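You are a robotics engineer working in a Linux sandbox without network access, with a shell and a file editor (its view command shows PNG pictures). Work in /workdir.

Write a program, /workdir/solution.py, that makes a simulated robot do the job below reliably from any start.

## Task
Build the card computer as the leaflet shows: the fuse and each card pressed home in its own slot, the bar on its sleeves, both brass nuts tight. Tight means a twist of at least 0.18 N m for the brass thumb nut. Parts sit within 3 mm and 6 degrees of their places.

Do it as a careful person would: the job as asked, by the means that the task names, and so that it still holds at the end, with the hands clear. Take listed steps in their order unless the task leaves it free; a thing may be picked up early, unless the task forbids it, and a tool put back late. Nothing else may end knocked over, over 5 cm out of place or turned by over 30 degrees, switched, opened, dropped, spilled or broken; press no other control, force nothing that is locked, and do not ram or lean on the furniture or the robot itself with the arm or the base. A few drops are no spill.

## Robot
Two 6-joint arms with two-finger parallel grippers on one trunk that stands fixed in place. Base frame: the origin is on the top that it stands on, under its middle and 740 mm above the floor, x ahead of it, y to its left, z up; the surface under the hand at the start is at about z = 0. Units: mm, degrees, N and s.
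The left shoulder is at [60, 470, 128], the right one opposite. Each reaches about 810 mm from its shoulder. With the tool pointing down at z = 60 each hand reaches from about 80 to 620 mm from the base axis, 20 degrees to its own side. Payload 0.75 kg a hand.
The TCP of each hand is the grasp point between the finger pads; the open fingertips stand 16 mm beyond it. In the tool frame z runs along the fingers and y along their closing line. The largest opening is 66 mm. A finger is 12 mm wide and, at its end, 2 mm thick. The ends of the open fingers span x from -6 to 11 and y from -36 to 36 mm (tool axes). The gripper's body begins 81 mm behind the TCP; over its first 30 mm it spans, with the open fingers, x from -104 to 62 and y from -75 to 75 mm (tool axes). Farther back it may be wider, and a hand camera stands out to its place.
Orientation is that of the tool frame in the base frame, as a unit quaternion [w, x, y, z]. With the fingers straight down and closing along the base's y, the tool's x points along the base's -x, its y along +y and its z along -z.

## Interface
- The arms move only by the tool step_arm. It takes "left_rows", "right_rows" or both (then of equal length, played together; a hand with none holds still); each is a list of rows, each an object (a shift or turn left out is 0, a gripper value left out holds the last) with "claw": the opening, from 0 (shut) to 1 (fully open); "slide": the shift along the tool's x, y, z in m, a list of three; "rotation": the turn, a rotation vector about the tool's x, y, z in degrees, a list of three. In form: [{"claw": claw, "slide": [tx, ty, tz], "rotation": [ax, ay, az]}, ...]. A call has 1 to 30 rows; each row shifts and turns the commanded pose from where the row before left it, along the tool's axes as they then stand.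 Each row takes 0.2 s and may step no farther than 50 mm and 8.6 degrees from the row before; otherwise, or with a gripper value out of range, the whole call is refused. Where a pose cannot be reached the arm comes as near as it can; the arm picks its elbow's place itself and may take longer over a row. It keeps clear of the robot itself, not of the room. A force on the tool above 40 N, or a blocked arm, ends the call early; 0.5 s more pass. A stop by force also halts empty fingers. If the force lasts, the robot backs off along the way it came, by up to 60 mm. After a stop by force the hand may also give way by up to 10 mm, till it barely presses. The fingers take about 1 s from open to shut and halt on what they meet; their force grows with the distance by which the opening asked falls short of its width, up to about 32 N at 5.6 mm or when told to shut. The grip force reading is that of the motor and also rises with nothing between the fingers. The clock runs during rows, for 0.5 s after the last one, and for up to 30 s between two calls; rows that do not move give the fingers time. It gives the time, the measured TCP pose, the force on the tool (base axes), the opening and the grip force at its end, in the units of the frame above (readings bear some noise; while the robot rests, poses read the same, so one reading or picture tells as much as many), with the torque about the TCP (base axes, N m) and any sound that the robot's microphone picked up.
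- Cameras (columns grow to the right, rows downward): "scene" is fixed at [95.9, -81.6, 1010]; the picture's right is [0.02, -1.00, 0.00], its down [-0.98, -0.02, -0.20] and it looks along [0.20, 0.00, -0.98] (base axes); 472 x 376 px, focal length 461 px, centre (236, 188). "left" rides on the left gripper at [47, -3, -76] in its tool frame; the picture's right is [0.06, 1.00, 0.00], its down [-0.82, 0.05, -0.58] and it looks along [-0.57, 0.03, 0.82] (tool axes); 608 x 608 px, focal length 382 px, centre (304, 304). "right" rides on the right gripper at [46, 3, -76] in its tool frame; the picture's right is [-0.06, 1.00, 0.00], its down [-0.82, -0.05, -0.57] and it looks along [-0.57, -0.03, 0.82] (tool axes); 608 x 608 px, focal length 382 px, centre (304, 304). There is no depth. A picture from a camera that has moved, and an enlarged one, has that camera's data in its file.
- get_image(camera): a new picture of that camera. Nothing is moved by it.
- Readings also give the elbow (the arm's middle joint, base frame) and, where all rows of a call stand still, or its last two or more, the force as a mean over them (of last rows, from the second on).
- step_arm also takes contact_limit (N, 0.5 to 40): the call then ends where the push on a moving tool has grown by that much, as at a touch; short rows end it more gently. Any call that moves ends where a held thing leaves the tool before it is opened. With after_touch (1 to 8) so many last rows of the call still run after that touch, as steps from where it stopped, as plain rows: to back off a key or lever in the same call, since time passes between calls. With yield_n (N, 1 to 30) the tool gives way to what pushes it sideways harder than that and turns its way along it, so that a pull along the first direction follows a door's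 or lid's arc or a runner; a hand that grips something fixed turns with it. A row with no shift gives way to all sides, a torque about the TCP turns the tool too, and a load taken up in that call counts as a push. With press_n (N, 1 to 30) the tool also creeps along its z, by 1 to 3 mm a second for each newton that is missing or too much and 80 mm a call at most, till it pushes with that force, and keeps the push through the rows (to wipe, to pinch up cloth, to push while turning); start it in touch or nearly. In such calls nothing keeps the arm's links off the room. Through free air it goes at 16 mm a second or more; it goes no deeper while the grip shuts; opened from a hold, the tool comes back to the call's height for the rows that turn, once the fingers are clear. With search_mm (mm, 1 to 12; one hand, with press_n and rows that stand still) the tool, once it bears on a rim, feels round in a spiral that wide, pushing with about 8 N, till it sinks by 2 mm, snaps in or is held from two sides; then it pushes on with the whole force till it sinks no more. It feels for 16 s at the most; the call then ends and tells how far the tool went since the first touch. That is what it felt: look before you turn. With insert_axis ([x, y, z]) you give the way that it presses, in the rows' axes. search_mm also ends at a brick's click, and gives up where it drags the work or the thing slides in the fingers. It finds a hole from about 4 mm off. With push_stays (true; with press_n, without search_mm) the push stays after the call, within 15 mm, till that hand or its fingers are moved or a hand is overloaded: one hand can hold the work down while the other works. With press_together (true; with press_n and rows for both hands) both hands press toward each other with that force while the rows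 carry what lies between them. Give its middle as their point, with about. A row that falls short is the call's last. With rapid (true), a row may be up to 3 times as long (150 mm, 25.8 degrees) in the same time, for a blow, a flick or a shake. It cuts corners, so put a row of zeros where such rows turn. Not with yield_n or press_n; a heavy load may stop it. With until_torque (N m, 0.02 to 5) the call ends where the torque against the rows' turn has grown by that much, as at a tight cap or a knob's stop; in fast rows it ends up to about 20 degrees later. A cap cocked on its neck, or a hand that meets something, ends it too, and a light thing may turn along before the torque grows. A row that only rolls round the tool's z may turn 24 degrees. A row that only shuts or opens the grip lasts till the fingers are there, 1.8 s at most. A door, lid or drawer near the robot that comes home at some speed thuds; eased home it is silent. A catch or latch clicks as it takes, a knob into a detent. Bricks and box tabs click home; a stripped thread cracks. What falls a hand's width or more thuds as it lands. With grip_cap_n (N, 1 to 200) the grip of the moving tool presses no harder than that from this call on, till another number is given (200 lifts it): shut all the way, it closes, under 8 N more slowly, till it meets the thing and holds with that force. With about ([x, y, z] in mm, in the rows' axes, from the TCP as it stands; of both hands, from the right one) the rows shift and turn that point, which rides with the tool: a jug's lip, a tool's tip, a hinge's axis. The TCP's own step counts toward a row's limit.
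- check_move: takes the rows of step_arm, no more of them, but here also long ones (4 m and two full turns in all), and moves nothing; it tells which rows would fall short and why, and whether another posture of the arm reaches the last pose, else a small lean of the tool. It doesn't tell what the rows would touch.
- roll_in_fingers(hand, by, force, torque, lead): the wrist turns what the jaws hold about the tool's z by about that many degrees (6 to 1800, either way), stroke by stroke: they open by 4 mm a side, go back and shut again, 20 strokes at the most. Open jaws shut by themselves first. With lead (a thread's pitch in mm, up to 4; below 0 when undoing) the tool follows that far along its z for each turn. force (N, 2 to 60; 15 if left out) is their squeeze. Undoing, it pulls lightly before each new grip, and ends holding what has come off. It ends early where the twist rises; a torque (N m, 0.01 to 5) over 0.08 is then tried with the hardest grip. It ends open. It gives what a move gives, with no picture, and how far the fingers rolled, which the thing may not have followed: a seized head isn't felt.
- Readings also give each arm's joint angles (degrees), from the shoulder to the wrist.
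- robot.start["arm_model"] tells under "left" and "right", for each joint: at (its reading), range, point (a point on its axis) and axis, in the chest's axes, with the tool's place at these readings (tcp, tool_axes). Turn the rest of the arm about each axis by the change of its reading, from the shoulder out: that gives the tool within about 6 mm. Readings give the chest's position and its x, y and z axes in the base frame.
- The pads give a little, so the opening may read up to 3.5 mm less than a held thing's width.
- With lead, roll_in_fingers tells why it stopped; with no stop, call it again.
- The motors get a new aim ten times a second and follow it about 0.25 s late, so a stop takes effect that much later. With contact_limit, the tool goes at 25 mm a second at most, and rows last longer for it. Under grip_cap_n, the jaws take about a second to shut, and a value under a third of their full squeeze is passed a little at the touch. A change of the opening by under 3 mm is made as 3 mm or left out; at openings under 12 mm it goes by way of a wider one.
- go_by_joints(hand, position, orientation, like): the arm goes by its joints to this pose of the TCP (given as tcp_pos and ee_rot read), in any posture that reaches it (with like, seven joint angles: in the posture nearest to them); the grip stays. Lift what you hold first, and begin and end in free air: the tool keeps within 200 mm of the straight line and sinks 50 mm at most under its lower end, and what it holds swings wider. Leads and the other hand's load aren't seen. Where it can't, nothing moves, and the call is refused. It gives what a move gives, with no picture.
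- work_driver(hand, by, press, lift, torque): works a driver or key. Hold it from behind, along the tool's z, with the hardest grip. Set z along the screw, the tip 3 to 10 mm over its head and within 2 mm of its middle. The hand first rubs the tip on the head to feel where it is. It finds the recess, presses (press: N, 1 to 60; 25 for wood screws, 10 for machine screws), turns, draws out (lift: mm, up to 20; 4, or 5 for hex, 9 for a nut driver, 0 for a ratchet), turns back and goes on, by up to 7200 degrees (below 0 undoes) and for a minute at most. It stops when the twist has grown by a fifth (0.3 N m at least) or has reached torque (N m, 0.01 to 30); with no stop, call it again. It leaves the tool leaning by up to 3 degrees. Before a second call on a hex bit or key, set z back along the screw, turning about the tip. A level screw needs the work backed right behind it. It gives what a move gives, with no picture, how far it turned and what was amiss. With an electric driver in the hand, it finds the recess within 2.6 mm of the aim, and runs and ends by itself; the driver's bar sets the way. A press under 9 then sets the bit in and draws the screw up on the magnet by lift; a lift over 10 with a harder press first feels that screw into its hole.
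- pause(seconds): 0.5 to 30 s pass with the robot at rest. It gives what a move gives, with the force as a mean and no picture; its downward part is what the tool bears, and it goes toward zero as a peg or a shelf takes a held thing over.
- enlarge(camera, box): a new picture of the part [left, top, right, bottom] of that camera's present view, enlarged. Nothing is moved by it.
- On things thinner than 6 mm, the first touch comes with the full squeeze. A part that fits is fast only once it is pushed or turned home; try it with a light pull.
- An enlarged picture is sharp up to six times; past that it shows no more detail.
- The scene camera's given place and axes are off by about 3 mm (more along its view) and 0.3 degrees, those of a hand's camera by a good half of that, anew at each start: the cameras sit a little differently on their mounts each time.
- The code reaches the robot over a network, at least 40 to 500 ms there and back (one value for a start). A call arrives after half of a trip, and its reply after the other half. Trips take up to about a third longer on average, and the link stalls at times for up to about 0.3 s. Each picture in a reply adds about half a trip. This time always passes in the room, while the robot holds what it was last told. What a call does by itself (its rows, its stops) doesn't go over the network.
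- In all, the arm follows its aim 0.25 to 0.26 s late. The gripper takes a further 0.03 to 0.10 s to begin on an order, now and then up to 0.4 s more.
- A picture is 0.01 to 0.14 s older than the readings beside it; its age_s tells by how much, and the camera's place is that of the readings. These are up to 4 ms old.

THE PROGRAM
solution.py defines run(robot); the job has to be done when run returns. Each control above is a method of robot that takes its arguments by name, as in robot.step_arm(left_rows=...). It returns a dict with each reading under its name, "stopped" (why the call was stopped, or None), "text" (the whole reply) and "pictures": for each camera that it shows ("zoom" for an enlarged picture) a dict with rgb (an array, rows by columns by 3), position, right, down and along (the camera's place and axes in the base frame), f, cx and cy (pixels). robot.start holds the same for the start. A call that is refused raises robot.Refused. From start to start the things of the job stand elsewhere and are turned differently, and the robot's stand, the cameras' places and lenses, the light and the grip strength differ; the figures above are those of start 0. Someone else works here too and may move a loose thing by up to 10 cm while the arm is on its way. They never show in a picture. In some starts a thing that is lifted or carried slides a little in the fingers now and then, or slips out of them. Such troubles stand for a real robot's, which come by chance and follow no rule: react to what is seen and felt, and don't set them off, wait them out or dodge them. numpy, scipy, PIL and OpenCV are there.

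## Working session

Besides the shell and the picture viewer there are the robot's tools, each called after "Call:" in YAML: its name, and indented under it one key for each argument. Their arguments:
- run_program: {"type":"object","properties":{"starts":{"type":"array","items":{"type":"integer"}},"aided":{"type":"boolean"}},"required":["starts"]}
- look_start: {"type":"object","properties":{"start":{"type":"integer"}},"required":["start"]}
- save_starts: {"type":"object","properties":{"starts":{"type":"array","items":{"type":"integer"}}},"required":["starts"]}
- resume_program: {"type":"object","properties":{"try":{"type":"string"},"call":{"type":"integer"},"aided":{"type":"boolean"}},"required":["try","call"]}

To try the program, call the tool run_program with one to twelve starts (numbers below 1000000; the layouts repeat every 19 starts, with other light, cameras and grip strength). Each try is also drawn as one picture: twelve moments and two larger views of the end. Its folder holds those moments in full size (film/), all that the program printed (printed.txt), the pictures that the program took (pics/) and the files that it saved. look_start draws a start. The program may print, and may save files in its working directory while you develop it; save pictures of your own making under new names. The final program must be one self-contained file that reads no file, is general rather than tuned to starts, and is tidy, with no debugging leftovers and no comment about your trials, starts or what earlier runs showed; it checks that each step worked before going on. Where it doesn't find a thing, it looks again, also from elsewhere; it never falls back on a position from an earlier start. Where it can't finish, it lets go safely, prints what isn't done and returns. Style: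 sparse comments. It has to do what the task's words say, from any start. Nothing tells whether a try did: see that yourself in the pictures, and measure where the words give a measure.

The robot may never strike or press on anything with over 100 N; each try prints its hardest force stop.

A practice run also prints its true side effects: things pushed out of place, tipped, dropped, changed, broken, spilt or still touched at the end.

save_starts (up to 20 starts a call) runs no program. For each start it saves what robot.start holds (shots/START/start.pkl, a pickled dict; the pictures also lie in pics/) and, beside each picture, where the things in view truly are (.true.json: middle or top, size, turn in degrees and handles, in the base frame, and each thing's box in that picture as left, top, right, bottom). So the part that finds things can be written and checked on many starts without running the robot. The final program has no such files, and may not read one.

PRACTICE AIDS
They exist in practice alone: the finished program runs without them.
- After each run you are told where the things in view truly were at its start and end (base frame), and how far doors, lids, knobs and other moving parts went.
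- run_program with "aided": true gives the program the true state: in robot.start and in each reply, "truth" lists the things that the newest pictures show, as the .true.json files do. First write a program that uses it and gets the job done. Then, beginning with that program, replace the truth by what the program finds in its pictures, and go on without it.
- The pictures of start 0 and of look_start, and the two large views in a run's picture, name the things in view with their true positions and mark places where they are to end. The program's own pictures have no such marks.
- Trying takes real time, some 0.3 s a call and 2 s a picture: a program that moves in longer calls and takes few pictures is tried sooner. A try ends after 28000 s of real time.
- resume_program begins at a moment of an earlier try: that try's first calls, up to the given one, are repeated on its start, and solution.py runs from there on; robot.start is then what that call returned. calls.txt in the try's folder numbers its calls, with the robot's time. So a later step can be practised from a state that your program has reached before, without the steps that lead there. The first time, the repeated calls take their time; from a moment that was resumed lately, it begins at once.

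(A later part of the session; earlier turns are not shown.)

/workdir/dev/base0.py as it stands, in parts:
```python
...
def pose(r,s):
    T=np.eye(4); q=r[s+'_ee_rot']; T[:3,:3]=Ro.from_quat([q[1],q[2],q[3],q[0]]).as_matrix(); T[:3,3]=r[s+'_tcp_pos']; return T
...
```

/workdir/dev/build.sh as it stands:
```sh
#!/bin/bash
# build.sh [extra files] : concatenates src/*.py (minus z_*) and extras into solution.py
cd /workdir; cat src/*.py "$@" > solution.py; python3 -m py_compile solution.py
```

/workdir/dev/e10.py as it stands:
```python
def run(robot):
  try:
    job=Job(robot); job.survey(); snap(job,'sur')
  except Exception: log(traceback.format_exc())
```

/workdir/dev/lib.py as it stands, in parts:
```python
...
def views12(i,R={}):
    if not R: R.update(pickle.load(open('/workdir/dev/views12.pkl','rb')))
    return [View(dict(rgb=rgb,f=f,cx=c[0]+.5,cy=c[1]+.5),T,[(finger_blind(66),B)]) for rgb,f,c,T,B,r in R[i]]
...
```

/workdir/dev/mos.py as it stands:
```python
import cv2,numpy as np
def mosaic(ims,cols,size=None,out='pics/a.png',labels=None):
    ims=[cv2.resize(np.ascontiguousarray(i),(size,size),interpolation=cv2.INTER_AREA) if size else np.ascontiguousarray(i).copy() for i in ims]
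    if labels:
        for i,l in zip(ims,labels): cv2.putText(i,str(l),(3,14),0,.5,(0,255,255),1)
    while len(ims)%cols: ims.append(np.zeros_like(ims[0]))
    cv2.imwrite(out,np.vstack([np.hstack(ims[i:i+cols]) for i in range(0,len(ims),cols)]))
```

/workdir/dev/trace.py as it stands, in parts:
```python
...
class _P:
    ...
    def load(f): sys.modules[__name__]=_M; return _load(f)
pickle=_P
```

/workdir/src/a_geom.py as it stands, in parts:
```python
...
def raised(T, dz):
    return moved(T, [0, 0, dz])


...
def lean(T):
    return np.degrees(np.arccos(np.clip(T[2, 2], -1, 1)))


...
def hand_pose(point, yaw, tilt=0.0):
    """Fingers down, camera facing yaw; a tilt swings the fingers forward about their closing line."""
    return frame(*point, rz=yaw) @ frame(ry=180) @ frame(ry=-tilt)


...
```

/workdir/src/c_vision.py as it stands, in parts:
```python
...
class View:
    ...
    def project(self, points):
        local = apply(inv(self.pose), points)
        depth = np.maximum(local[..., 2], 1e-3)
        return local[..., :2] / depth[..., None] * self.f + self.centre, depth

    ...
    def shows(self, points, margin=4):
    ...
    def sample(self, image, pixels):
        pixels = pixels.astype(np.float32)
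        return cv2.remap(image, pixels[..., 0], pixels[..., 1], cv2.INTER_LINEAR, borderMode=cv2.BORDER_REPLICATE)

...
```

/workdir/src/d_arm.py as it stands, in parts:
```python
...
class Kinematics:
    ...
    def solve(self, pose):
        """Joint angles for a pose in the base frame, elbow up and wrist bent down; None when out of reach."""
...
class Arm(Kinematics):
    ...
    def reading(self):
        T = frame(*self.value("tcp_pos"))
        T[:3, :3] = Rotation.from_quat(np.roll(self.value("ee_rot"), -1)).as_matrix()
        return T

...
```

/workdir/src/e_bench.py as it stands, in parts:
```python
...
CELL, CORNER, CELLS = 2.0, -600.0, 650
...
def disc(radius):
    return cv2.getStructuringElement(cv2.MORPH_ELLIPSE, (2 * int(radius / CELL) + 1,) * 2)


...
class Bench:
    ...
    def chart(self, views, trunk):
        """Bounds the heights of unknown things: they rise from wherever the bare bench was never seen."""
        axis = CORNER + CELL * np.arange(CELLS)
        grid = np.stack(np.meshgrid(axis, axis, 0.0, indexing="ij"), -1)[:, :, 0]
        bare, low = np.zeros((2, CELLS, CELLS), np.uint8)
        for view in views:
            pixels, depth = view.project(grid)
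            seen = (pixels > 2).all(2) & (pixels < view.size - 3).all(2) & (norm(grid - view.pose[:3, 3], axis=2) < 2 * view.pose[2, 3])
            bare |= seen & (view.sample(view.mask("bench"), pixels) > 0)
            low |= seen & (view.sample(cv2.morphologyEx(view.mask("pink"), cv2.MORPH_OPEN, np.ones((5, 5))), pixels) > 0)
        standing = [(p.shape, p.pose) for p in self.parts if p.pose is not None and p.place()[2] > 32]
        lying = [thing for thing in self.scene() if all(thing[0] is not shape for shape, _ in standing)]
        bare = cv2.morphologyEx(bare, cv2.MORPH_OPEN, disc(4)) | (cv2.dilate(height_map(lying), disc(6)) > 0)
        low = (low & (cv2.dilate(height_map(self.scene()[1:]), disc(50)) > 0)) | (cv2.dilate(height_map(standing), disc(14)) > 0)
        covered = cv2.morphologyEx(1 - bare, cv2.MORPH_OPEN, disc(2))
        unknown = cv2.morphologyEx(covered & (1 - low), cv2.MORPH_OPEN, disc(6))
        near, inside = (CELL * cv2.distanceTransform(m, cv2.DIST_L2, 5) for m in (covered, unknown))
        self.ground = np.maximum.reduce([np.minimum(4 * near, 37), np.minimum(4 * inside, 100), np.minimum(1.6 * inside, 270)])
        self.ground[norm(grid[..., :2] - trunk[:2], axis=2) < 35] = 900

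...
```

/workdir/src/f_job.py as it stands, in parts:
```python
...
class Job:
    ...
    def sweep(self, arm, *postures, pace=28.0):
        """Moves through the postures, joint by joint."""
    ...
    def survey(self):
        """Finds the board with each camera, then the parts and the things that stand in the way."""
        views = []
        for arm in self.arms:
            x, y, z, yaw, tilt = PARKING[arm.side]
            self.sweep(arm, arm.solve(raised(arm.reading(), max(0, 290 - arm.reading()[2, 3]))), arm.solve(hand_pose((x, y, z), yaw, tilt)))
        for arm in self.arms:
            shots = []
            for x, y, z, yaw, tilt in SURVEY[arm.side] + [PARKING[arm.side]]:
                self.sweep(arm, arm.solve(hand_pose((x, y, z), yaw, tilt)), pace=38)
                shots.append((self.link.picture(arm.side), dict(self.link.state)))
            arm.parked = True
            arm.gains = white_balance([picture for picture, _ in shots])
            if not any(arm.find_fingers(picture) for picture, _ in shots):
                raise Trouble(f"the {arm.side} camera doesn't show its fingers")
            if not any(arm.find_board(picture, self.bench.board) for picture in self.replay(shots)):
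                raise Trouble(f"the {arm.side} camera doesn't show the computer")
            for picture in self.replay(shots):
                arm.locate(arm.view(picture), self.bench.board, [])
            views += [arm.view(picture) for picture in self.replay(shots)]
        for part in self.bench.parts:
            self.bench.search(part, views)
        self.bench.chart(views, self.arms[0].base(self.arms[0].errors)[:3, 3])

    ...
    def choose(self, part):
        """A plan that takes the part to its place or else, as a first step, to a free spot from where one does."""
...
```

```bash
cd /workdir/dev && cat > t12.py <<'E'
from lib import *
L=pickle.load(open('layouts.pkl','rb'))
print({n for l in L.values() for n in l})
for k in sorted(L):
    f=L[k].get('green blade fuse'); print(k,f and (f[0]['centre'],f[0]['yaw'],f[0]['tilt']), [ (x['centre'],x['size']) for x in L[k].get('power supply cover',[])][:1])
V=views12(1); ims=[]
# plane sweep for the leaflet's slope
for s in (1.2,1.5,1.8,2.2,2.8,3.7):
    g=np.mgrid[0:130,0:150].astype(float); z=(130-g[0])*1.0
    P=np.stack([200+z/s,60-2*g[1],z],-1); acc=[]
    for v in V:
        px,d=v.project(P); ok=v.shows(P.reshape(-1,3)).reshape(z.shape)
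        if ok.mean()>.4: acc.append(np.where(ok[...,None],v.sample(v.rgb,px),np.nan))
    m=np.nanmean(acc,0); print(s,len(acc),np.nanmean(np.nanstd(acc,0))); ims.append(np.uint8(np.nan_to_num(m))[:,:,::-1])
mosaic(ims,3,330,out='/workdir/pics/a.png')
E
python3 t12.py 2>/dev/null
```

```text
{'green blade fuse', 'black thumb nut', 'power supply leaflet', 'pink card holder', 'brass thumb nut', 'holding bar', 'memory card', 'power supply cover', 'spacer sleeve', 'computer leaflet', 'red scrap tray', 'burnt regulator module', 'pink peg holder', 'program card', 'serial card', 'board', 'processor card', 'video card', 'pink module holder', 'sound card', 'pink bar rest'}
0 ([402.0, -17.0, 5.0], 1.0, 75) [([335.0, 313.0, 53.0], [156.0, 106.0, 89.0])]
1 ([444.0, -149.0, 4.0], -174.0, 90) []
2 ([217.0, -183.0, 4.0], 0.0, 90) []
3 ([470.0, 225.0, 4.0], 41.0, 90) [([335.0, 313.0, 53.0], [156.0, 106.0, 89.0])]
4 ([96.0, -46.0, 4.0], 127.0, 90) [([285.0, 263.0, 53.0], [156.0, 106.0, 89.0])]
5 ([195.0, 113.0, 4.0], 161.0, 90) [([235.0, 263.0, 53.0], [156.0, 106.0, 89.0])]
6 ([108.0, 91.0, 4.0], 2.0, 90) [([335.0, 313.0, 53.0], [156.0, 106.0, 89.0])]
7 ([542.0, -28.0, 4.0], -160.0, 90) [([335.0, 213.0, 53.0], [156.0, 106.0, 89.0])]
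8 ([110.0, -21.0, 4.0], 118.0, 90) [([335.0, 313.0, 53.0], [156.0, 106.0, 89.0])]
9 ([395.0, -188.0, 5.0], 111.0, 81) [([335.0, 313.0, 53.0], [156.0, 106.0, 89.0])]
10 ([225.0, -29.0, 9.0], 179.0, 105) []
11 ([396.0, -376.0, 4.0], 21.0, 90) []
12 ([174.0, -10.0, 4.0], 96.0, 90) []
13 ([457.0, -27.0, 8.0], 166.0, 102) []
14 ([467.0, -182.0, 4.0], 12.0, 90) [([335.0, 313.0, 53.0], [156.0, 106.0, 89.0])]
15 ([465.0, -171.0, 8.0], 37.0, 101) [([335.0, 313.0, 53.0], [156.0, 106.0, 89.0])]
16 ([452.0, -178.0, 14.0], -113.0, 90) []
17 ([185.0, -80.0, 4.0], 179.0, 90) [([335.0, 313.0, 53.0], [156.0, 106.0, 89.0])]
18 ([385.0, 176.0, 4.0], 99.0, 90) [([285.0, 263.0, 53.0], [156.0, 106.0, 89.0])]
1.2 8 28.40042231839227
1.5 8 24.873630051158592
1.8 8 20.857337543755282
2.2 8 17.115439658359485
2.8 8 19.355999639783697
3.7 8 21.982981976471006
```

View /workdir/pics/a.png

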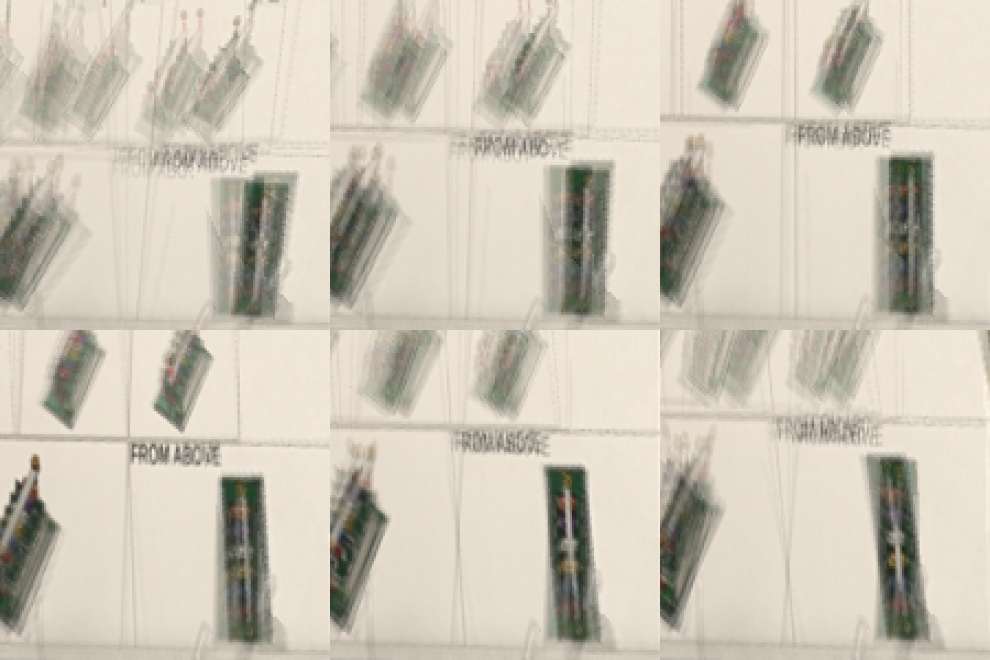

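```bash
cd /workdir/dev && python3 - <<'E'
import pickle
L=pickle.load(open('layouts.pkl','rb'))
for k in sorted(L):
    for n in ('computer leaflet','power supply leaflet','board'):
        for x in L[k].get(n,[])[:1]: print(k,n,x['centre'],x['size'],x['yaw'],x['tilt'],x['foot_top_z'])
E
```

```text
Traceback (most recent call last):
  File "<stdin>", line 5, in <module>
TypeError: 'int' object is not subscriptable
```

```bash
cd /workdir/dev && python3 - <<'E'
import pickle
L=pickle.load(open('layouts.pkl','rb'))
for k in sorted(L):
    for n in ('computer leaflet','power supply leaflet'):
        for x in L[k].get(n,[])[:1]: print(k,L[k].get('board'),n,x['centre'],x['size'],x['yaw'],x['tilt'],x['foot_top_z'])
E
```

```text
1 (290, -150) power supply leaflet [564.0, 312.0, 133.0] [420.0, 193.0, 265.0] -90.0 0 [0.0, 265.0]
5 (240, -150) computer leaflet [521.0, -206.0, 133.0] [420.0, 193.0, 265.0] -100.0 0 [0.0, 265.0]
11 (290, -200) computer leaflet [593.0, -296.0, 133.0] [420.0, 193.0, 265.0] -96.0 0 [0.0, 265.0]
11 (290, -200) power supply leaflet [564.0, 262.0, 133.0] [420.0, 193.0, 265.0] -90.0 0 [0.0, 265.0]
16 (340, -200) computer leaflet [587.0, -267.0, 133.0] [420.0, 193.0, 265.0] -89.0 0 [0.0, 265.0]
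```

```bash
cd /workdir && python3 - <<'E'
p='src/e_bench.py'; s=open(p).read()
a=s.index("        near, inside = "); b=s.index("        self.ground[norm")
s=s[:a]+'''        small = unknown & (1 - cv2.morphologyEx(unknown, cv2.MORPH_OPEN, disc(66)))
        near, inside = (CELL * cv2.distanceTransform(m, cv2.DIST_L2, 5) for m in (covered, unknown))
        self.ground = np.maximum.reduce([np.minimum(4 * near, 37), np.minimum(6 * inside, 100) * small, np.minimum(2.2 * inside, 270)])
'''+s[b:]
open(p,'w').write(s)
E
dev/build.sh dev/trace.py dev/e10.py
```

```text
(no output)
```

Call:
run_program:
  starts: [1,2,4,5,6,9,10,14,16,7,3,15]

```text
start 1: the program ran to its end; ended at 59 s after 28 calls; force stops 0; side effects: none; picture: runs/018_start1/film.png
truly, at the start (base frame, mm): holding bar middle [282.0, -267.0, 18.0], turned -89.0 degrees; spacer sleeve middle [382.0, 119.0, 46.0], turned 74.0 degrees; spacer sleeve middle [369.0, 74.0, 46.0], turned 74.0 degrees; processor card middle [231.0, 17.0, 44.0], turned -92.0 degrees; memory card middle [135.0, 20.0, 44.0], turned -92.0 degrees; program card middle [295.0, 14.0, 44.0], turned -92.0 degrees; video card middle [167.0, 19.0, 44.0], turned -92.0 degrees; sound card middle [263.0, 15.0, 44.0], turned -92.0 degrees; serial card middle [199.0, 18.0, 44.0], turned -92.0 degrees; green blade fuse middle [444.0, -149.0, 4.0], turned -174.0 degrees; brass thumb nut middle [420.0, -356.0, 7.0], turned 129.0 degrees; brass thumb nut middle [236.0, -366.0, 7.0], turned 38.0 degrees; black thumb nut middle [285.0, 321.0, 79.0], turned -90.0 degrees; red scrap tray middle [355.0, 432.0, 14.0], turned -90.0 degrees; pink bar rest middle [282.0, -267.0, 7.0], turned -89.0 degrees; burnt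 regulator module middle [240.0, 412.0, 29.0], turned -90.0 degrees
truly, at the end (base frame, mm): holding bar middle [282.0, -267.0, 18.0], turned -89.0 degrees; spacer sleeve middle [382.0, 119.0, 46.0], turned 74.0 degrees; spacer sleeve middle [369.0, 74.0, 46.0], turned 74.0 degrees; processor card middle [231.0, 17.0, 44.0], turned -92.0 degrees; memory card middle [135.0, 20.0, 44.0], turned -92.0 degrees; program card middle [295.0, 14.0, 44.0], turned -92.0 degrees; video card middle [167.0, 19.0, 44.0], turned -92.0 degrees; sound card middle [263.0, 15.0, 44.0], turned -92.0 degrees; serial card middle [199.0, 18.0, 44.0], turned -92.0 degrees; green blade fuse middle [444.0, -149.0, 4.0], turned -174.0 degrees; brass thumb nut middle [420.0, -356.0, 7.0], turned 129.0 degrees; brass thumb nut middle [236.0, -366.0, 7.0], turned 38.0 degrees; black thumb nut middle [285.0, 321.0, 79.0], turned -90.0 degrees; burnt regulator module middle [240.0, 412.0, 29.0], turned -90.0 degrees; pink module holder middle [235.0, 415.0, 11.0], turned -90.0 degrees; power supply cover middle [285.0, 263.0, 53.0], turned -90.0 degrees

start 2: the program ran to its end; ended at 60 s after 28 calls; force stops 0; side effects: none; picture: runs/018_start2/film.png
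truly, at the start (base frame, mm): holding bar middle [286.0, -262.0, 18.0], turned -98.0 degrees; spacer sleeve middle [436.0, 133.0, 46.0], turned 79.0 degrees; spacer sleeve middle [427.0, 88.0, 46.0], turned 79.0 degrees; processor card middle [289.0, 90.0, 44.0], turned -102.0 degrees; memory card middle [195.0, 110.0, 44.0], turned -102.0 degrees; program card middle [352.0, 78.0, 44.0], turned -102.0 degrees; video card middle [226.0, 103.0, 44.0], turned -102.0 degrees; sound card middle [320.0, 84.0, 44.0], turned -102.0 degrees; serial card middle [258.0, 97.0, 44.0], turned -102.0 degrees; green blade fuse middle [217.0, -183.0, 4.0], turned 0.0 degrees; brass thumb nut middle [134.0, -161.0, 7.0], turned 100.0 degrees; brass thumb nut middle [161.0, -51.0, 7.0], turned -51.0 degrees; black thumb nut middle [335.0, 371.0, 79.0], turned -90.0 degrees; burnt regulator module middle [290.0, 462.0, 29.0], turned -90.0 degrees; red scrap tray middle [405.0, 483.0, 14.0], turned -90.0 degrees; pink bar rest middle [286.0, -262.0, 7.0], turned -98.0 degrees
truly, at the end (base frame, mm): holding bar middle [286.0, -262.0, 18.0], turned -98.0 degrees; spacer sleeve middle [436.0, 133.0, 46.0], turned 79.0 degrees; spacer sleeve middle [427.0, 88.0, 46.0], turned 79.0 degrees; processor card middle [289.0, 90.0, 44.0], turned -102.0 degrees; memory card middle [195.0, 110.0, 44.0], turned -102.0 degrees; program card middle [352.0, 78.0, 44.0], turned -102.0 degrees; video card middle [226.0, 103.0, 44.0], turned -102.0 degrees; sound card middle [320.0, 84.0, 44.0], turned -102.0 degrees; serial card middle [258.0, 97.0, 44.0], turned -102.0 degrees; green blade fuse middle [217.0, -183.0, 4.0], turned 0.0 degrees; brass thumb nut middle [134.0, -161.0, 7.0],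 turned 100.0 degrees; brass thumb nut middle [161.0, -51.0, 7.0], turned -51.0 degrees; black thumb nut middle [335.0, 371.0, 79.0], turned -90.0 degrees; burnt regulator module middle [290.0, 462.0, 29.0], turned -90.0 degrees; power supply cover middle [335.0, 313.0, 53.0], turned -90.0 degrees; black thumb nut middle [335.0, 255.0, 79.0], turned -90.0 degrees

start 4: the program ran to its end; ended at 5 s after 1 calls; force stops 0; side effects: none; picture: runs/018_start4/film.png
truly, at the start (base frame, mm): holding bar middle [291.0, -296.0, 18.0], turned -93.0 degrees; spacer sleeve middle [399.0, 63.0, 46.0], turned 92.0 degrees; spacer sleeve middle [401.0, 18.0, 46.0], turned 92.0 degrees; processor card middle [286.0, 27.0, 44.0], turned -90.0 degrees; memory card middle [190.0, 26.0, 44.0], turned -90.0 degrees; program card middle [350.0, 27.0, 44.0], turned -90.0 degrees; video card middle [222.0, 26.0, 44.0], turned -90.0 degrees; sound card middle [318.0, 27.0, 44.0], turned -90.0 degrees; serial card middle [254.0, 26.0, 44.0], turned -90.0 degrees; green blade fuse middle [96.0, -46.0, 4.0], turned 127.0 degrees; brass thumb nut middle [82.0, -187.0, 7.0], turned -146.0 degrees; brass thumb nut middle [141.0, -370.0, 7.0], turned 73.0 degrees; pink card holder middle [271.0, 27.0, 18.0], turned -90.0 degrees; black thumb nut middle [285.0, 205.0, 79.0], turned -90.0 degrees; pink peg holder middle [401.0, 14.0, 13.0], turned -88.0 degrees; power supply cover middle [285.0, 263.0, 53.0], turned -90.0 degrees
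truly, at the end (base frame, mm): holding bar middle [291.0, -296.0, 18.0], turned -93.0 degrees; spacer sleeve middle [399.0, 63.0, 46.0], turned 92.0 degrees; spacer sleeve middle [401.0, 18.0, 46.0], turned 92.0 degrees; processor card middle [286.0, 27.0, 44.0], turned -90.0 degrees; memory card middle [190.0, 26.0, 44.0], turned -90.0 degrees; program card middle [350.0, 27.0, 44.0], turned -90.0 degrees; video card middle [222.0, 26.0, 44.0], turned -90.0 degrees; sound card middle [318.0, 27.0, 44.0], turned -90.0 degrees; serial card middle [254.0, 26.0, 44.0], turned -90.0 degrees; green blade fuse middle [96.0, -46.0, 4.0], turned 127.0 degrees; brass thumb nut middle [82.0, -187.0, 7.0], turned -146.0 degrees; brass thumb nut middle [141.0, -370.0, 7.0], turned 73.0 degrees; pink card holder middle [271.0, 27.0, 18.0], turned -90.0 degrees; black thumb nut middle [285.0, 205.0, 79.0], turned -90.0 degrees; pink peg holder middle [401.0, 14.0, 13.0], turned -88.0 degrees; power supply cover middle [285.0, 263.0, 53.0], turned -90.0 degrees

start 5: the program ran to its end; ended at 5 s after 1 calls; force stops 0; side effects: none; picture: runs/018_start5/film.png
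truly, at the start (base frame, mm): holding bar middle [188.0, -288.0, 18.0], turned -97.0 degrees; spacer sleeve middle [346.0, 112.0, 46.0], turned 89.0 degrees; spacer sleeve middle [345.0, 66.0, 46.0], turned 89.0 degrees; processor card middle [212.0, 14.0, 44.0], turned -88.0 degrees; memory card middle [116.0, 10.0, 44.0], turned -88.0 degrees; program card middle [276.0, 16.0, 44.0], turned -88.0 degrees; video card middle [148.0, 11.0, 44.0], turned -88.0 degrees; sound card middle [244.0, 15.0, 44.0], turned -88.0 degrees; serial card middle [180.0, 13.0, 44.0], turned -88.0 degrees; green blade fuse middle [195.0, 113.0, 4.0], turned 161.0 degrees; brass thumb nut middle [15.0, -331.0, 7.0], turned -169.0 degrees; brass thumb nut middle [84.0, -167.0, 7.0], turned -34.0 degrees; pink peg holder middle [345.0, 62.0, 13.0], turned -91.0 degrees; black thumb nut middle [235.0, 205.0, 79.0], turned -90.0 degrees; computer leaflet middle [521.0, -206.0, 133.0], turned -100.0 degrees; pink bar rest middle [188.0, -288.0, 7.0], turned -97.0 degrees
truly, at the end (base frame, mm): holding bar middle [188.0, -288.0, 18.0], turned -97.0 degrees; spacer sleeve middle [346.0, 112.0, 46.0], turned 89.0 degrees; spacer sleeve middle [345.0, 66.0, 46.0], turned 89.0 degrees; processor card middle [212.0, 14.0, 44.0], turned -88.0 degrees; memory card middle [116.0, 10.0, 44.0], turned -88.0 degrees; program card middle [276.0, 16.0, 44.0], turned -88.0 degrees; video card middle [148.0, 11.0, 44.0], turned -88.0 degrees; sound card middle [244.0, 15.0, 44.0], turned -88.0 degrees; serial card middle [180.0, 13.0, 44.0], turned -88.0 degrees; green blade fuse middle [195.0, 113.0, 4.0], turned 161.0 degrees; brass thumb nut middle [15.0, -331.0, 7.0], turned -169.0 degrees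; brass thumb nut middle [84.0, -167.0, 7.0], turned -34.0 degrees; pink peg holder middle [345.0, 62.0, 13.0], turned -91.0 degrees; black thumb nut middle [235.0, 205.0, 79.0], turned -90.0 degrees; pink card holder middle [197.0, 13.0, 18.0], turned -88.0 degrees; power supply cover middle [235.0, 263.0, 53.0], turned -90.0 degrees

start 6: the program ran to its end; ended at 61 s after 28 calls; force stops 0; side effects: none; picture: runs/018_start6/film.png
truly, at the start (base frame, mm): holding bar middle [348.0, -238.0, 18.0], turned -82.0 degrees; spacer sleeve middle [427.0, 133.0, 46.0], turned 108.0 degrees; spacer sleeve middle [441.0, 89.0, 46.0], turned 108.0 degrees; processor card middle [274.0, 55.0, 44.0], turned -88.0 degrees; memory card middle [178.0, 52.0, 44.0], turned -88.0 degrees; program card middle [338.0, 57.0, 44.0], turned -88.0 degrees; video card middle [210.0, 53.0, 44.0], turned -88.0 degrees; sound card middle [306.0, 56.0, 44.0], turned -88.0 degrees; serial card middle [242.0, 54.0, 44.0], turned -88.0 degrees; green blade fuse middle [108.0, 91.0, 4.0], turned 2.0 degrees; brass thumb nut middle [140.0, -132.0, 7.0], turned -163.0 degrees; brass thumb nut middle [224.0, -307.0, 7.0], turned 0.0 degrees; black thumb nut middle [335.0, 255.0, 79.0], turned -90.0 degrees; pink bar rest middle [348.0, -238.0, 7.0], turned -82.0 degrees; pink card holder middle [259.0, 54.0, 18.0], turned -88.0 degrees; pink peg holder middle [443.0, 85.0, 13.0], turned -72.0 degrees
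truly, at the end (base frame, mm): holding bar middle [348.0, -238.0, 18.0], turned -82.0 degrees; spacer sleeve middle [427.0, 133.0, 46.0], turned 108.0 degrees; spacer sleeve middle [441.0, 89.0, 46.0], turned 108.0 degrees; processor card middle [274.0, 55.0, 44.0], turned -88.0 degrees; memory card middle [178.0, 52.0, 44.0], turned -88.0 degrees; program card middle [338.0, 57.0, 44.0], turned -88.0 degrees; video card middle [210.0, 53.0, 44.0], turned -88.0 degrees; sound card middle [306.0, 56.0, 44.0], turned -88.0 degrees; serial card middle [242.0, 54.0, 44.0], turned -88.0 degrees; green blade fuse middle [108.0, 91.0, 4.0], turned 2.0 degrees; brass thumb nut middle [140.0, -132.0, 7.0], turned -163.0 degrees; brass thumb nut middle [224.0, -307.0, 7.0], turned 0.0 degrees; black thumb nut middle [335.0, 371.0, 79.0], turned -90.0 degrees; burnt regulator module middle [290.0, 462.0, 29.0], turned -90.0 degrees; power supply cover middle [335.0, 313.0, 53.0], turned -90.0 degrees; black thumb nut middle [335.0, 255.0, 79.0], turned -90.0 degrees

start 9: the program ran to its end; ended at 6 s after 1 calls; force stops 0; side effects: none; picture: runs/018_start9/film.png
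truly, at the start (base frame, mm): holding bar middle [325.0, -229.0, 18.0], turned -88.0 degrees; spacer sleeve middle [422.0, 175.0, 46.0], turned 92.0 degrees; spacer sleeve middle [423.0, 129.0, 46.0], turned 92.0 degrees; processor card middle [232.0, 50.0, 44.0], turned -89.0 degrees; memory card middle [136.0, 48.0, 44.0], turned -89.0 degrees; program card middle [296.0, 51.0, 44.0], turned -89.0 degrees; video card middle [168.0, 49.0, 44.0], turned -89.0 degrees; sound card middle [264.0, 51.0, 44.0], turned -89.0 degrees; serial card middle [200.0, 49.0, 44.0], turned -89.0 degrees; green blade fuse middle [395.0, -188.0, 5.0], turned 111.0 degrees; brass thumb nut middle [278.0, -319.0, 7.0], turned 110.0 degrees; brass thumb nut middle [80.0, -206.0, 7.0], turned 149.0 degrees; black thumb nut middle [335.0, 255.0, 79.0], turned -90.0 degrees; pink peg holder middle [423.0, 125.0, 13.0], turned -88.0 degrees; pink card holder middle [217.0, 50.0, 18.0], turned -89.0 degrees; power supply cover middle [335.0, 313.0, 53.0], turned -90.0 degrees
truly, at the end (base frame, mm): holding bar middle [325.0, -229.0, 18.0], turned -88.0 degrees; spacer sleeve middle [422.0, 175.0, 46.0], turned 92.0 degrees; spacer sleeve middle [423.0, 129.0, 46.0], turned 92.0 degrees; processor card middle [232.0, 50.0, 44.0], turned -89.0 degrees; memory card middle [136.0, 48.0, 44.0], turned -89.0 degrees; program card middle [296.0, 51.0, 44.0], turned -89.0 degrees; video card middle [168.0, 49.0, 44.0], turned -89.0 degrees; sound card middle [264.0, 51.0, 44.0], turned -89.0 degrees; serial card middle [200.0, 49.0, 44.0], turned -89.0 degrees; green blade fuse middle [395.0, -188.0, 5.0], turned 111.0 degrees; brass thumb nut middle [278.0, -319.0, 7.0], turned 110.0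 degrees; brass thumb nut middle [80.0, -206.0, 7.0], turned 149.0 degrees; black thumb nut middle [335.0, 255.0, 79.0], turned -90.0 degrees; pink peg holder middle [423.0, 125.0, 13.0], turned -88.0 degrees; pink card holder middle [217.0, 50.0, 18.0], turned -89.0 degrees; power supply cover middle [335.0, 313.0, 53.0], turned -90.0 degrees

start 10: the program ran to its end; ended at 63 s after 28 calls; force stops 0; side effects: none; picture: runs/018_start10/film.png
truly, at the start (base frame, mm): holding bar middle [329.0, -234.0, 18.0], turned -94.0 degrees; spacer sleeve middle [459.0, 109.0, 46.0], turned 89.0 degrees; spacer sleeve middle [458.0, 63.0, 46.0], turned 89.0 degrees; processor card middle [331.0, 70.0, 44.0], turned -92.0 degrees; memory card middle [235.0, 72.0, 44.0], turned -92.0 degrees; program card middle [395.0, 68.0, 44.0], turned -92.0 degrees; video card middle [267.0, 72.0, 44.0], turned -92.0 degrees; sound card middle [363.0, 69.0, 44.0], turned -92.0 degrees; serial card middle [299.0, 71.0, 44.0], turned -92.0 degrees; green blade fuse middle [225.0, -29.0, 9.0], turned 179.0 degrees; brass thumb nut middle [57.0, -169.0, 7.0], turned 167.0 degrees; brass thumb nut middle [167.0, -14.0, 7.0], turned -84.0 degrees; black thumb nut middle [335.0, 255.0, 79.0], turned -90.0 degrees; pink card holder middle [316.0, 70.0, 18.0], turned -92.0 degrees; pink peg holder middle [458.0, 59.0, 13.0], turned -91.0 degrees; pink bar rest middle [329.0, -234.0, 7.0], turned -94.0 degrees
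truly, at the end (base frame, mm): holding bar middle [329.0, -234.0, 18.0], turned -94.0 degrees; spacer sleeve middle [459.0, 109.0, 46.0], turned 89.0 degrees; spacer sleeve middle [458.0, 63.0, 46.0], turned 89.0 degrees; processor card middle [331.0, 70.0, 44.0], turned -92.0 degrees; memory card middle [235.0, 72.0, 44.0], turned -92.0 degrees; program card middle [395.0, 68.0, 44.0], turned -92.0 degrees; video card middle [267.0, 72.0, 44.0], turned -92.0 degrees; sound card middle [363.0, 69.0, 44.0], turned -92.0 degrees; serial card middle [299.0, 71.0, 44.0], turned -92.0 degrees; green blade fuse middle [225.0, -29.0, 9.0], turned 179.0 degrees; brass thumb nut middle [57.0, -169.0, 7.0], turned 167.0 degrees; brass thumb nut middle [167.0, -14.0, 7.0], turned -84.0 degrees; black thumb nut middle [335.0, 371.0, 79.0], turned -90.0 degrees; burnt regulator module middle [290.0, 463.0, 29.0], turned -90.0 degrees; power supply cover middle [335.0, 313.0, 53.0], turned -90.0 degrees; black thumb nut middle [335.0, 255.0, 79.0], turned -90.0 degrees

start 14: the program ran to its end; ended at 6 s after 1 calls; force stops 0; side effects: none; picture: runs/018_start14/film.png
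truly, at the start (base frame, mm): holding bar middle [312.0, -233.0, 18.0], turned -95.0 degrees; spacer sleeve middle [392.0, 194.0, 46.0], turned 78.0 degrees; spacer sleeve middle [383.0, 149.0, 46.0], turned 78.0 degrees; processor card middle [228.0, 57.0, 44.0], turned -79.0 degrees; memory card middle [134.0, 39.0, 44.0], turned -79.0 degrees; program card middle [291.0, 70.0, 44.0], turned -79.0 degrees; video card middle [165.0, 45.0, 44.0], turned -79.0 degrees; sound card middle [260.0, 64.0, 44.0], turned -79.0 degrees; serial card middle [197.0, 51.0, 44.0], turned -79.0 degrees; green blade fuse middle [467.0, -182.0, 4.0], turned 12.0 degrees; brass thumb nut middle [361.0, -314.0, 7.0], turned -30.0 degrees; brass thumb nut middle [334.0, -365.0, 7.0], turned 152.0 degrees; pink card holder middle [214.0, 55.0, 18.0], turned -79.0 degrees; pink bar rest middle [312.0, -233.0, 7.0], turned -95.0 degrees; black thumb nut middle [335.0, 255.0, 79.0], turned -90.0 degrees; pink peg holder middle [382.0, 145.0, 13.0], turned -102.0 degrees
truly, at the end (base frame, mm): holding bar middle [312.0, -233.0, 18.0], turned -95.0 degrees; spacer sleeve middle [392.0, 194.0, 46.0], turned 78.0 degrees; spacer sleeve middle [383.0, 149.0, 46.0], turned 78.0 degrees; processor card middle [228.0, 57.0, 44.0], turned -79.0 degrees; memory card middle [134.0, 39.0, 44.0], turned -79.0 degrees; program card middle [291.0, 70.0, 44.0], turned -79.0 degrees; video card middle [165.0, 45.0, 44.0], turned -79.0 degrees; sound card middle [260.0, 64.0, 44.0], turned -79.0 degrees; serial card middle [197.0, 51.0, 44.0], turned -79.0 degrees; green blade fuse middle [467.0, -182.0, 4.0], turned 12.0 degrees; brass thumb nut middle [361.0, -314.0, 7.0], turned -30.0 degrees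; brass thumb nut middle [334.0, -365.0, 7.0], turned 152.0 degrees; pink card holder middle [214.0, 55.0, 18.0], turned -79.0 degrees; black thumb nut middle [335.0, 255.0, 79.0], turned -90.0 degrees; pink peg holder middle [382.0, 145.0, 13.0], turned -102.0 degrees; power supply cover middle [335.0, 313.0, 53.0], turned -90.0 degrees

start 16: the program ran to its end; ended at 54 s after 28 calls; force stops 0; side effects: none; picture: runs/018_start16/film.png
truly, at the start (base frame, mm): holding bar middle [336.0, -360.0, 18.0], turned -99.0 degrees; spacer sleeve middle [426.0, 53.0, 46.0], turned 100.0 degrees; spacer sleeve middle [434.0, 8.0, 46.0], turned 100.0 degrees; processor card middle [276.0, -17.0, 44.0], turned -106.0 degrees; memory card middle [184.0, 10.0, 44.0], turned -106.0 degrees; program card middle [338.0, -35.0, 44.0], turned -106.0 degrees; video card middle [215.0, 1.0, 44.0], turned -106.0 degrees; sound card middle [307.0, -26.0, 44.0], turned -106.0 degrees; serial card middle [246.0, -8.0, 44.0], turned -106.0 degrees; green blade fuse middle [452.0, -178.0, 14.0], turned -113.0 degrees; brass thumb nut middle [161.0, -171.0, 7.0], turned -91.0 degrees; brass thumb nut middle [118.0, -303.0, 7.0], turned 145.0 degrees; red scrap tray middle [405.0, 382.0, 14.0], turned -90.0 degrees; pink bar rest middle [336.0, -360.0, 7.0], turned -99.0 degrees; burnt regulator module middle [290.0, 362.0, 29.0], turned -90.0 degrees; black thumb nut middle [335.0, 271.0, 79.0], turned -90.0 degrees
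truly, at the end (base frame, mm): holding bar middle [336.0, -360.0, 18.0], turned -99.0 degrees; spacer sleeve middle [426.0, 53.0, 46.0], turned 100.0 degrees; spacer sleeve middle [434.0, 8.0, 46.0], turned 100.0 degrees; processor card middle [276.0, -17.0, 44.0], turned -106.0 degrees; memory card middle [184.0, 10.0, 44.0], turned -106.0 degrees; program card middle [338.0, -35.0, 44.0], turned -106.0 degrees; video card middle [215.0, 1.0, 44.0], turned -106.0 degrees; sound card middle [307.0, -26.0, 44.0], turned -106.0 degrees; serial card middle [246.0, -8.0, 44.0], turned -106.0 degrees; green blade fuse middle [452.0, -178.0, 14.0], turned -113.0 degrees; brass thumb nut middle [161.0, -171.0, 7.0], turned -91.0 degrees; brass thumb nut middle [118.0, -303.0, 7.0], turned 145.0 degrees; burnt regulator module middle [290.0, 362.0, 29.0], turned -90.0 degrees; black thumb nut middle [335.0, 271.0, 79.0], turned -90.0 degrees; pink module holder middle [285.0, 365.0, 11.0], turned -90.0 degrees; pink bar rest middle [336.0, -360.0, 7.0], turned -99.0 degrees

start 7: the program ran to its end; ended at 54 s after 28 calls; force stops 0; side effects: none; picture: runs/018_start7/film.png
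truly, at the start (base frame, mm): holding bar middle [352.0, -353.0, 18.0], turned -97.0 degrees; spacer sleeve middle [393.0, -12.0, 46.0], turned 112.0 degrees; processor card middle [231.0, -32.0, 44.0], turned -86.0 degrees; memory card middle [135.0, -39.0, 44.0], turned -86.0 degrees; program card middle [294.0, -28.0, 44.0], turned -86.0 degrees; video card middle [167.0, -37.0, 44.0], turned -86.0 degrees; sound card middle [263.0, -30.0, 44.0], turned -86.0 degrees; serial card middle [199.0, -34.0, 44.0], turned -86.0 degrees; green blade fuse middle [542.0, -28.0, 4.0], turned -160.0 degrees; brass thumb nut middle [128.0, -186.0, 7.0], turned 82.0 degrees; brass thumb nut middle [133.0, -352.0, 7.0], turned 138.0 degrees; burnt regulator module middle [290.0, 363.0, 29.0], turned -90.0 degrees; black thumb nut middle [335.0, 271.0, 79.0], turned -90.0 degrees; pink module holder middle [285.0, 366.0, 11.0], turned -90.0 degrees; pink bar rest middle [352.0, -353.0, 7.0], turned -97.0 degrees; red scrap tray middle [405.0, 383.0, 14.0], turned -90.0 degrees
truly, at the end (base frame, mm): holding bar middle [352.0, -353.0, 18.0], turned -97.0 degrees; spacer sleeve middle [376.0, 31.0, 46.0], turned 112.0 degrees; spacer sleeve middle [393.0, -12.0, 46.0], turned 112.0 degrees; memory card middle [135.0, -39.0, 44.0], turned -86.0 degrees; program card middle [294.0, -28.0, 44.0], turned -86.0 degrees; sound card middle [263.0, -30.0, 44.0], turned -86.0 degrees; green blade fuse middle [542.0, -28.0, 4.0], turned -160.0 degrees; brass thumb nut middle [128.0, -186.0, 7.0], turned 82.0 degrees; brass thumb nut middle [133.0, -352.0, 7.0], turned 138.0 degrees; burnt regulator module middle [290.0, 363.0, 29.0], turned -90.0 degrees; black thumb nut middle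 [335.0, 271.0, 79.0], turned -90.0 degrees; pink module holder middle [285.0, 366.0, 11.0], turned -90.0 degrees; power supply cover middle [335.0, 213.0, 53.0], turned -90.0 degrees; pink bar rest middle [352.0, -353.0, 7.0], turned -97.0 degrees; black thumb nut middle [335.0, 155.0, 79.0], turned -90.0 degrees; red scrap tray middle [405.0, 383.0, 14.0], turned -90.0 degrees

start 3: the program ran to its end; ended at 59 s after 28 calls; force stops 0; side effects: none; picture: runs/018_start3/film.png
truly, at the start (base frame, mm): holding bar middle [265.0, -229.0, 18.0], turned -101.0 degrees; spacer sleeve middle [440.0, 161.0, 46.0], turned 107.0 degrees; spacer sleeve middle [454.0, 117.0, 46.0], turned 107.0 degrees; processor card middle [315.0, 86.0, 44.0], turned -94.0 degrees; memory card middle [219.0, 93.0, 44.0], turned -94.0 degrees; program card middle [379.0, 81.0, 44.0], turned -94.0 degrees; video card middle [251.0, 91.0, 44.0], turned -94.0 degrees; sound card middle [347.0, 84.0, 44.0], turned -94.0 degrees; serial card middle [283.0, 89.0, 44.0], turned -94.0 degrees; green blade fuse middle [470.0, 225.0, 4.0], turned 41.0 degrees; brass thumb nut middle [427.0, -343.0, 7.0], turned -11.0 degrees; brass thumb nut middle [362.0, -336.0, 7.0], turned 25.0 degrees; black thumb nut middle [335.0, 255.0, 79.0], turned -90.0 degrees; power supply cover middle [335.0, 313.0, 53.0], turned -90.0 degrees; pink card holder middle [300.0, 87.0, 18.0], turned -94.0 degrees; black thumb nut middle [335.0, 371.0, 79.0], turned -90.0 degrees
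truly, at the end (base frame, mm): holding bar middle [265.0, -229.0, 18.0], turned -101.0 degrees; spacer sleeve middle [440.0, 161.0, 46.0], turned 107.0 degrees; spacer sleeve middle [454.0, 117.0, 46.0], turned 107.0 degrees; processor card middle [315.0, 86.0, 44.0], turned -94.0 degrees; memory card middle [219.0, 93.0, 44.0], turned -94.0 degrees; program card middle [379.0, 81.0, 44.0], turned -94.0 degrees; video card middle [251.0, 91.0, 44.0], turned -94.0 degrees; sound card middle [347.0, 84.0, 44.0], turned -94.0 degrees; serial card middle [283.0, 89.0, 44.0], turned -94.0 degrees; green blade fuse middle [470.0, 225.0, 4.0], turned 41.0 degrees; brass thumb nut middle [427.0, -343.0, 7.0], turned -11.0 degrees; brass thumb nut middle [362.0, -336.0, 7.0], turned 25.0 degrees; black thumb nut middle [335.0, 371.0, 79.0], turned -90.0 degrees; burnt regulator module middle [290.0, 463.0, 29.0], turned -90.0 degrees; power supply cover middle [335.0, 313.0, 53.0], turned -90.0 degrees; black thumb nut middle [335.0, 255.0, 79.0], turned -90.0 degrees

start 15: the program ran to its end; ended at 60 s after 29 calls; force stops 0; side effects: none; picture: runs/018_start15/film.png
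truly, at the start (base frame, mm): holding bar middle [311.0, -240.0, 18.0], turned -107.0 degrees; spacer sleeve middle [461.0, 166.0, 46.0], turned 79.0 degrees; spacer sleeve middle [452.0, 121.0, 46.0], turned 79.0 degrees; processor card middle [255.0, 108.0, 44.0], turned -58.0 degrees; memory card middle [174.0, 57.0, 44.0], turned -58.0 degrees; program card middle [309.0, 142.0, 44.0], turned -58.0 degrees; video card middle [201.0, 74.0, 44.0], turned -58.0 degrees; sound card middle [282.0, 125.0, 44.0], turned -58.0 degrees; serial card middle [228.0, 91.0, 44.0], turned -58.0 degrees; green blade fuse middle [465.0, -171.0, 8.0], turned 37.0 degrees; brass thumb nut middle [147.0, -245.0, 7.0], turned 118.0 degrees; brass thumb nut middle [392.0, -343.0, 7.0], turned -110.0 degrees; black thumb nut middle [335.0, 255.0, 79.0], turned -90.0 degrees; pink bar rest middle [311.0, -240.0, 7.0], turned -107.0 degrees; pink card holder middle [242.0, 100.0, 18.0], turned -58.0 degrees; pink peg holder middle [452.0, 117.0, 13.0], turned -101.0 degrees
truly, at the end (base frame, mm): holding bar middle [311.0, -240.0, 18.0], turned -107.0 degrees; spacer sleeve middle [461.0, 166.0, 46.0], turned 79.0 degrees; spacer sleeve middle [452.0, 121.0, 46.0], turned 79.0 degrees; processor card middle [255.0, 108.0, 44.0], turned -58.0 degrees; memory card middle [174.0, 57.0, 44.0], turned -58.0 degrees; program card middle [309.0, 142.0, 44.0], turned -58.0 degrees; video card middle [201.0, 74.0, 44.0], turned -58.0 degrees; sound card middle [282.0, 125.0, 44.0], turned -58.0 degrees; serial card middle [228.0, 91.0, 44.0], turned -58.0 degrees; green blade fuse middle [465.0, -171.0, 8.0], turned 37.0 degrees; brass thumb nut middle [147.0, -245.0, 7.0], turned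 118.0 degrees; brass thumb nut middle [392.0, -343.0, 7.0], turned -110.0 degrees; black thumb nut middle [335.0, 371.0, 79.0], turned -90.0 degrees; burnt regulator module middle [290.0, 462.0, 29.0], turned -90.0 degrees; power supply cover middle [335.0, 313.0, 53.0], turned -90.0 degrees; black thumb nut middle [335.0, 255.0, 79.0], turned -90.0 degrees
```

```bash
cd /workdir/runs && tail -n 4 018_start4/log.txt | cut -c1-250; tail -n 2 018_start5/log.txt 018_start9/log.txt 018_start14/log.txt | cut -c1-200; grep -c True 018_*/log.txt | tr '\n' ' '; grep -h "False\|STOP" 018_*/log.txt; cat 018_start15/log.txt | head -3 | cut -c1-400
```

```text
    for point, axis, angle in zip(self.pivots, self.axes, q - self.zero):
                                                          ~~^~~~~~~~~~~
TypeError: unsupported operand type(s) for -: 'NoneType' and 'float'

==> 018_start5/log.txt <==
TypeError: unsupported operand type(s) for -: 'NoneType' and 'float'


==> 018_start9/log.txt <==
TypeError: unsupported operand type(s) for -: 'NoneType' and 'float'


==> 018_start14/log.txt <==
TypeError: unsupported operand type(s) for -: 'NoneType' and 'float'

018_start1/log.txt:12 018_start10/log.txt:12 018_start14/log.txt:0 018_start15/log.txt:12 018_start16/log.txt:12 018_start2/log.txt:12 018_start3/log.txt:12 018_start4/log.txt:0 018_start5/log.txt:0 018_start6/log.txt:12 018_start7/log.txt:12 018_start9/log.txt:0 [29 60s]   search video card True [-138.3  172.2    6.2    0.5   -2.1   32.1]
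[29 60s]   search sound card True [-57.6 223.    6.1   0.2  -1.7  32.3]
[29 60s]   search serial card True [-111.2  188.9    6.2    0.5   -2.1   32.5]
```

```bash
cd /workdir && python3 - <<'E'
p='src/f_job.py'; s=open(p).read()
s=s.replace("self.sweep(arm, arm.solve(raised(arm.reading(), max(0, 290 - arm.reading()[2, 3]))), arm.solve(hand_pose((x, y, z), yaw, tilt)))","self.sweep(arm, arm.solve(hand_pose((x, y, z), yaw, tilt)))")
open(p,'w').write(s)
E
cd dev; python3 -c "
import pickle,numpy as np
print(np.array([[pickle.load(open(f'/workdir/shots/{i}/start.pkl','rb'))[s+'_tcp_pos'] for s in ('left','right')] for i in range(38)]).reshape(38,6).T.round().astype(int).__array__()[:,:].min(1), np.array([[pickle.load(open(f'/workdir/shots/{i}/start.pkl','rb'))[s+'_tcp_pos'] for s in ('left','right')] for i in range(38)]).reshape(38,6).max(0))"
cat > t10.py <<'E'
from lib import *
import time
def fresh(path):
    job,n=pickle.load(open(path,'rb')); old=job.bench.parts; job.bench.parts=Bench().parts
    for p,o in zip(job.bench.parts,old): p.pose=o.pose
    return job
def d(p,r): return '%s%.0f/%.0f,%.0f'%(r.arm.side[0],r.cost,180-lean(p.pose@r.grip.pose),180-lean(r.goal@r.grip.pose))
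if __name__=='__main__':
  for path in sorted(sum([glob.glob(f'/workdir/runs/{a}/job_sur.pkl') for a in sys.argv[1:]],[])):
    job=fresh(path); o=[]; t=time.time()
    for p in job.bench.parts:
        try:
            r=job.choose(p); s=d(p,r)
            while not r.final:
                p.pose=r.goal; p.moves+=1; r=job.choose(p); s+='>%s>'%np.round(p.pose[:2,3])+d(p,r)
        except Trouble as e: s='FAIL'
        o.append(p.name[:3]+':'+s); p.pose=p.goal
    print(path.split('/')[3],' '.join(o),'%.0fs'%(time.time()-t),flush=True)
E
python3 t10.py '018_*'
```

```text
[ 276   24  255  274 -464  260] [396.9 470.4 325.9 398.8 -86.7 335. ]
018_start1 vid:r1/15,15 sou:r3/5,5 ser:r6/25,25 pro:r3/25,25 mem:r0/2,0 pro:r1/10,10 fus:r13/11,10>[-106. -233.]>r1/30,60 sle:r3/40,40 sle:r2/30,30 bar:r1/0,0 nut:r0/0,0 nut:r1/0,0 12s
018_start10 vid:r3/20,20 sou:r4/25,25 ser:r4/25,25 pro:r4/26,25 mem:r1/15,15 pro:l2/35,35 fus:r2/14,0>[-190. -241.]>r1/25,65 sle:r17/50,50 sle:l2/30,30 bar:r1/0,0 nut:r2/0,0 nut:r0/0,0 14s
018_start15 vid:r1/15,15 sou:r14/35,35 ser:r4/25,25 pro:l4/25,25 mem:r1/5,5 pro:l3/30,30 fus:r1/8,5>[-232.  -42.]>r1/30,60 sle:r4/60,60 sle:l2/30,30 bar:r1/0,0 nut:r2/0,0 nut:r0/0,0 13s
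018_start16 vid:r0/1,0 sou:r2/2,0 ser:r5/25,25 pro:r3/25,25 mem:r0/2,0 pro:r0/2,0 fus:FAIL sle:r3/21,20 sle:r2/40,40 bar:r1/0,0 nut:r8/0,0 nut:r0/0,0 32s
018_start2 vid:r2/20,20 sou:r4/25,25 ser:r5/25,25 pro:r3/25,25 mem:r1/25,25 pro:r2/30,30 fus:r3/36,60 sle:r9/50,50 sle:l2/30,30 bar:r1/0,0 nut:r4/0,0 nut:r0/0,0 3s
018_start3 vid:r3/20,20 sou:r7/21,20 ser:r4/25,25 pro:l4/25,25 mem:r1/20,20 pro:l2/35,35 fus:l10/10,10>[-154.  119.]>r2/25,65 sle:FAIL sle:l2/30,30 bar:r1/0,0 nut:r3/0,0 nut:r0/0,0 26s
018_start6 vid:r1/10,10 sou:r3/20,20 ser:r4/25,25 pro:r4/25,25 mem:r1/10,10 pro:r2/25,25 fus:r6/8,10>[-111. -290.]>r1/30,60 sle:r5/40,40 sle:l2/31,30 bar:r1/0,0 nut:r4/0,0 nut:r0/0,0 13s
018_start7 vid:r0/1,0 sou:r3/2,0 ser:r4/25,25 pro:r4/25,25 mem:r0/2,0 pro:r1/3,0 fus:r5/30,30>[-233. -100.]>r2/30,60 sle:r2/20,20 sle:r1/20,20 bar:r0/0,0 nut:r2/0,0 nut:r0/0,0 12s
```

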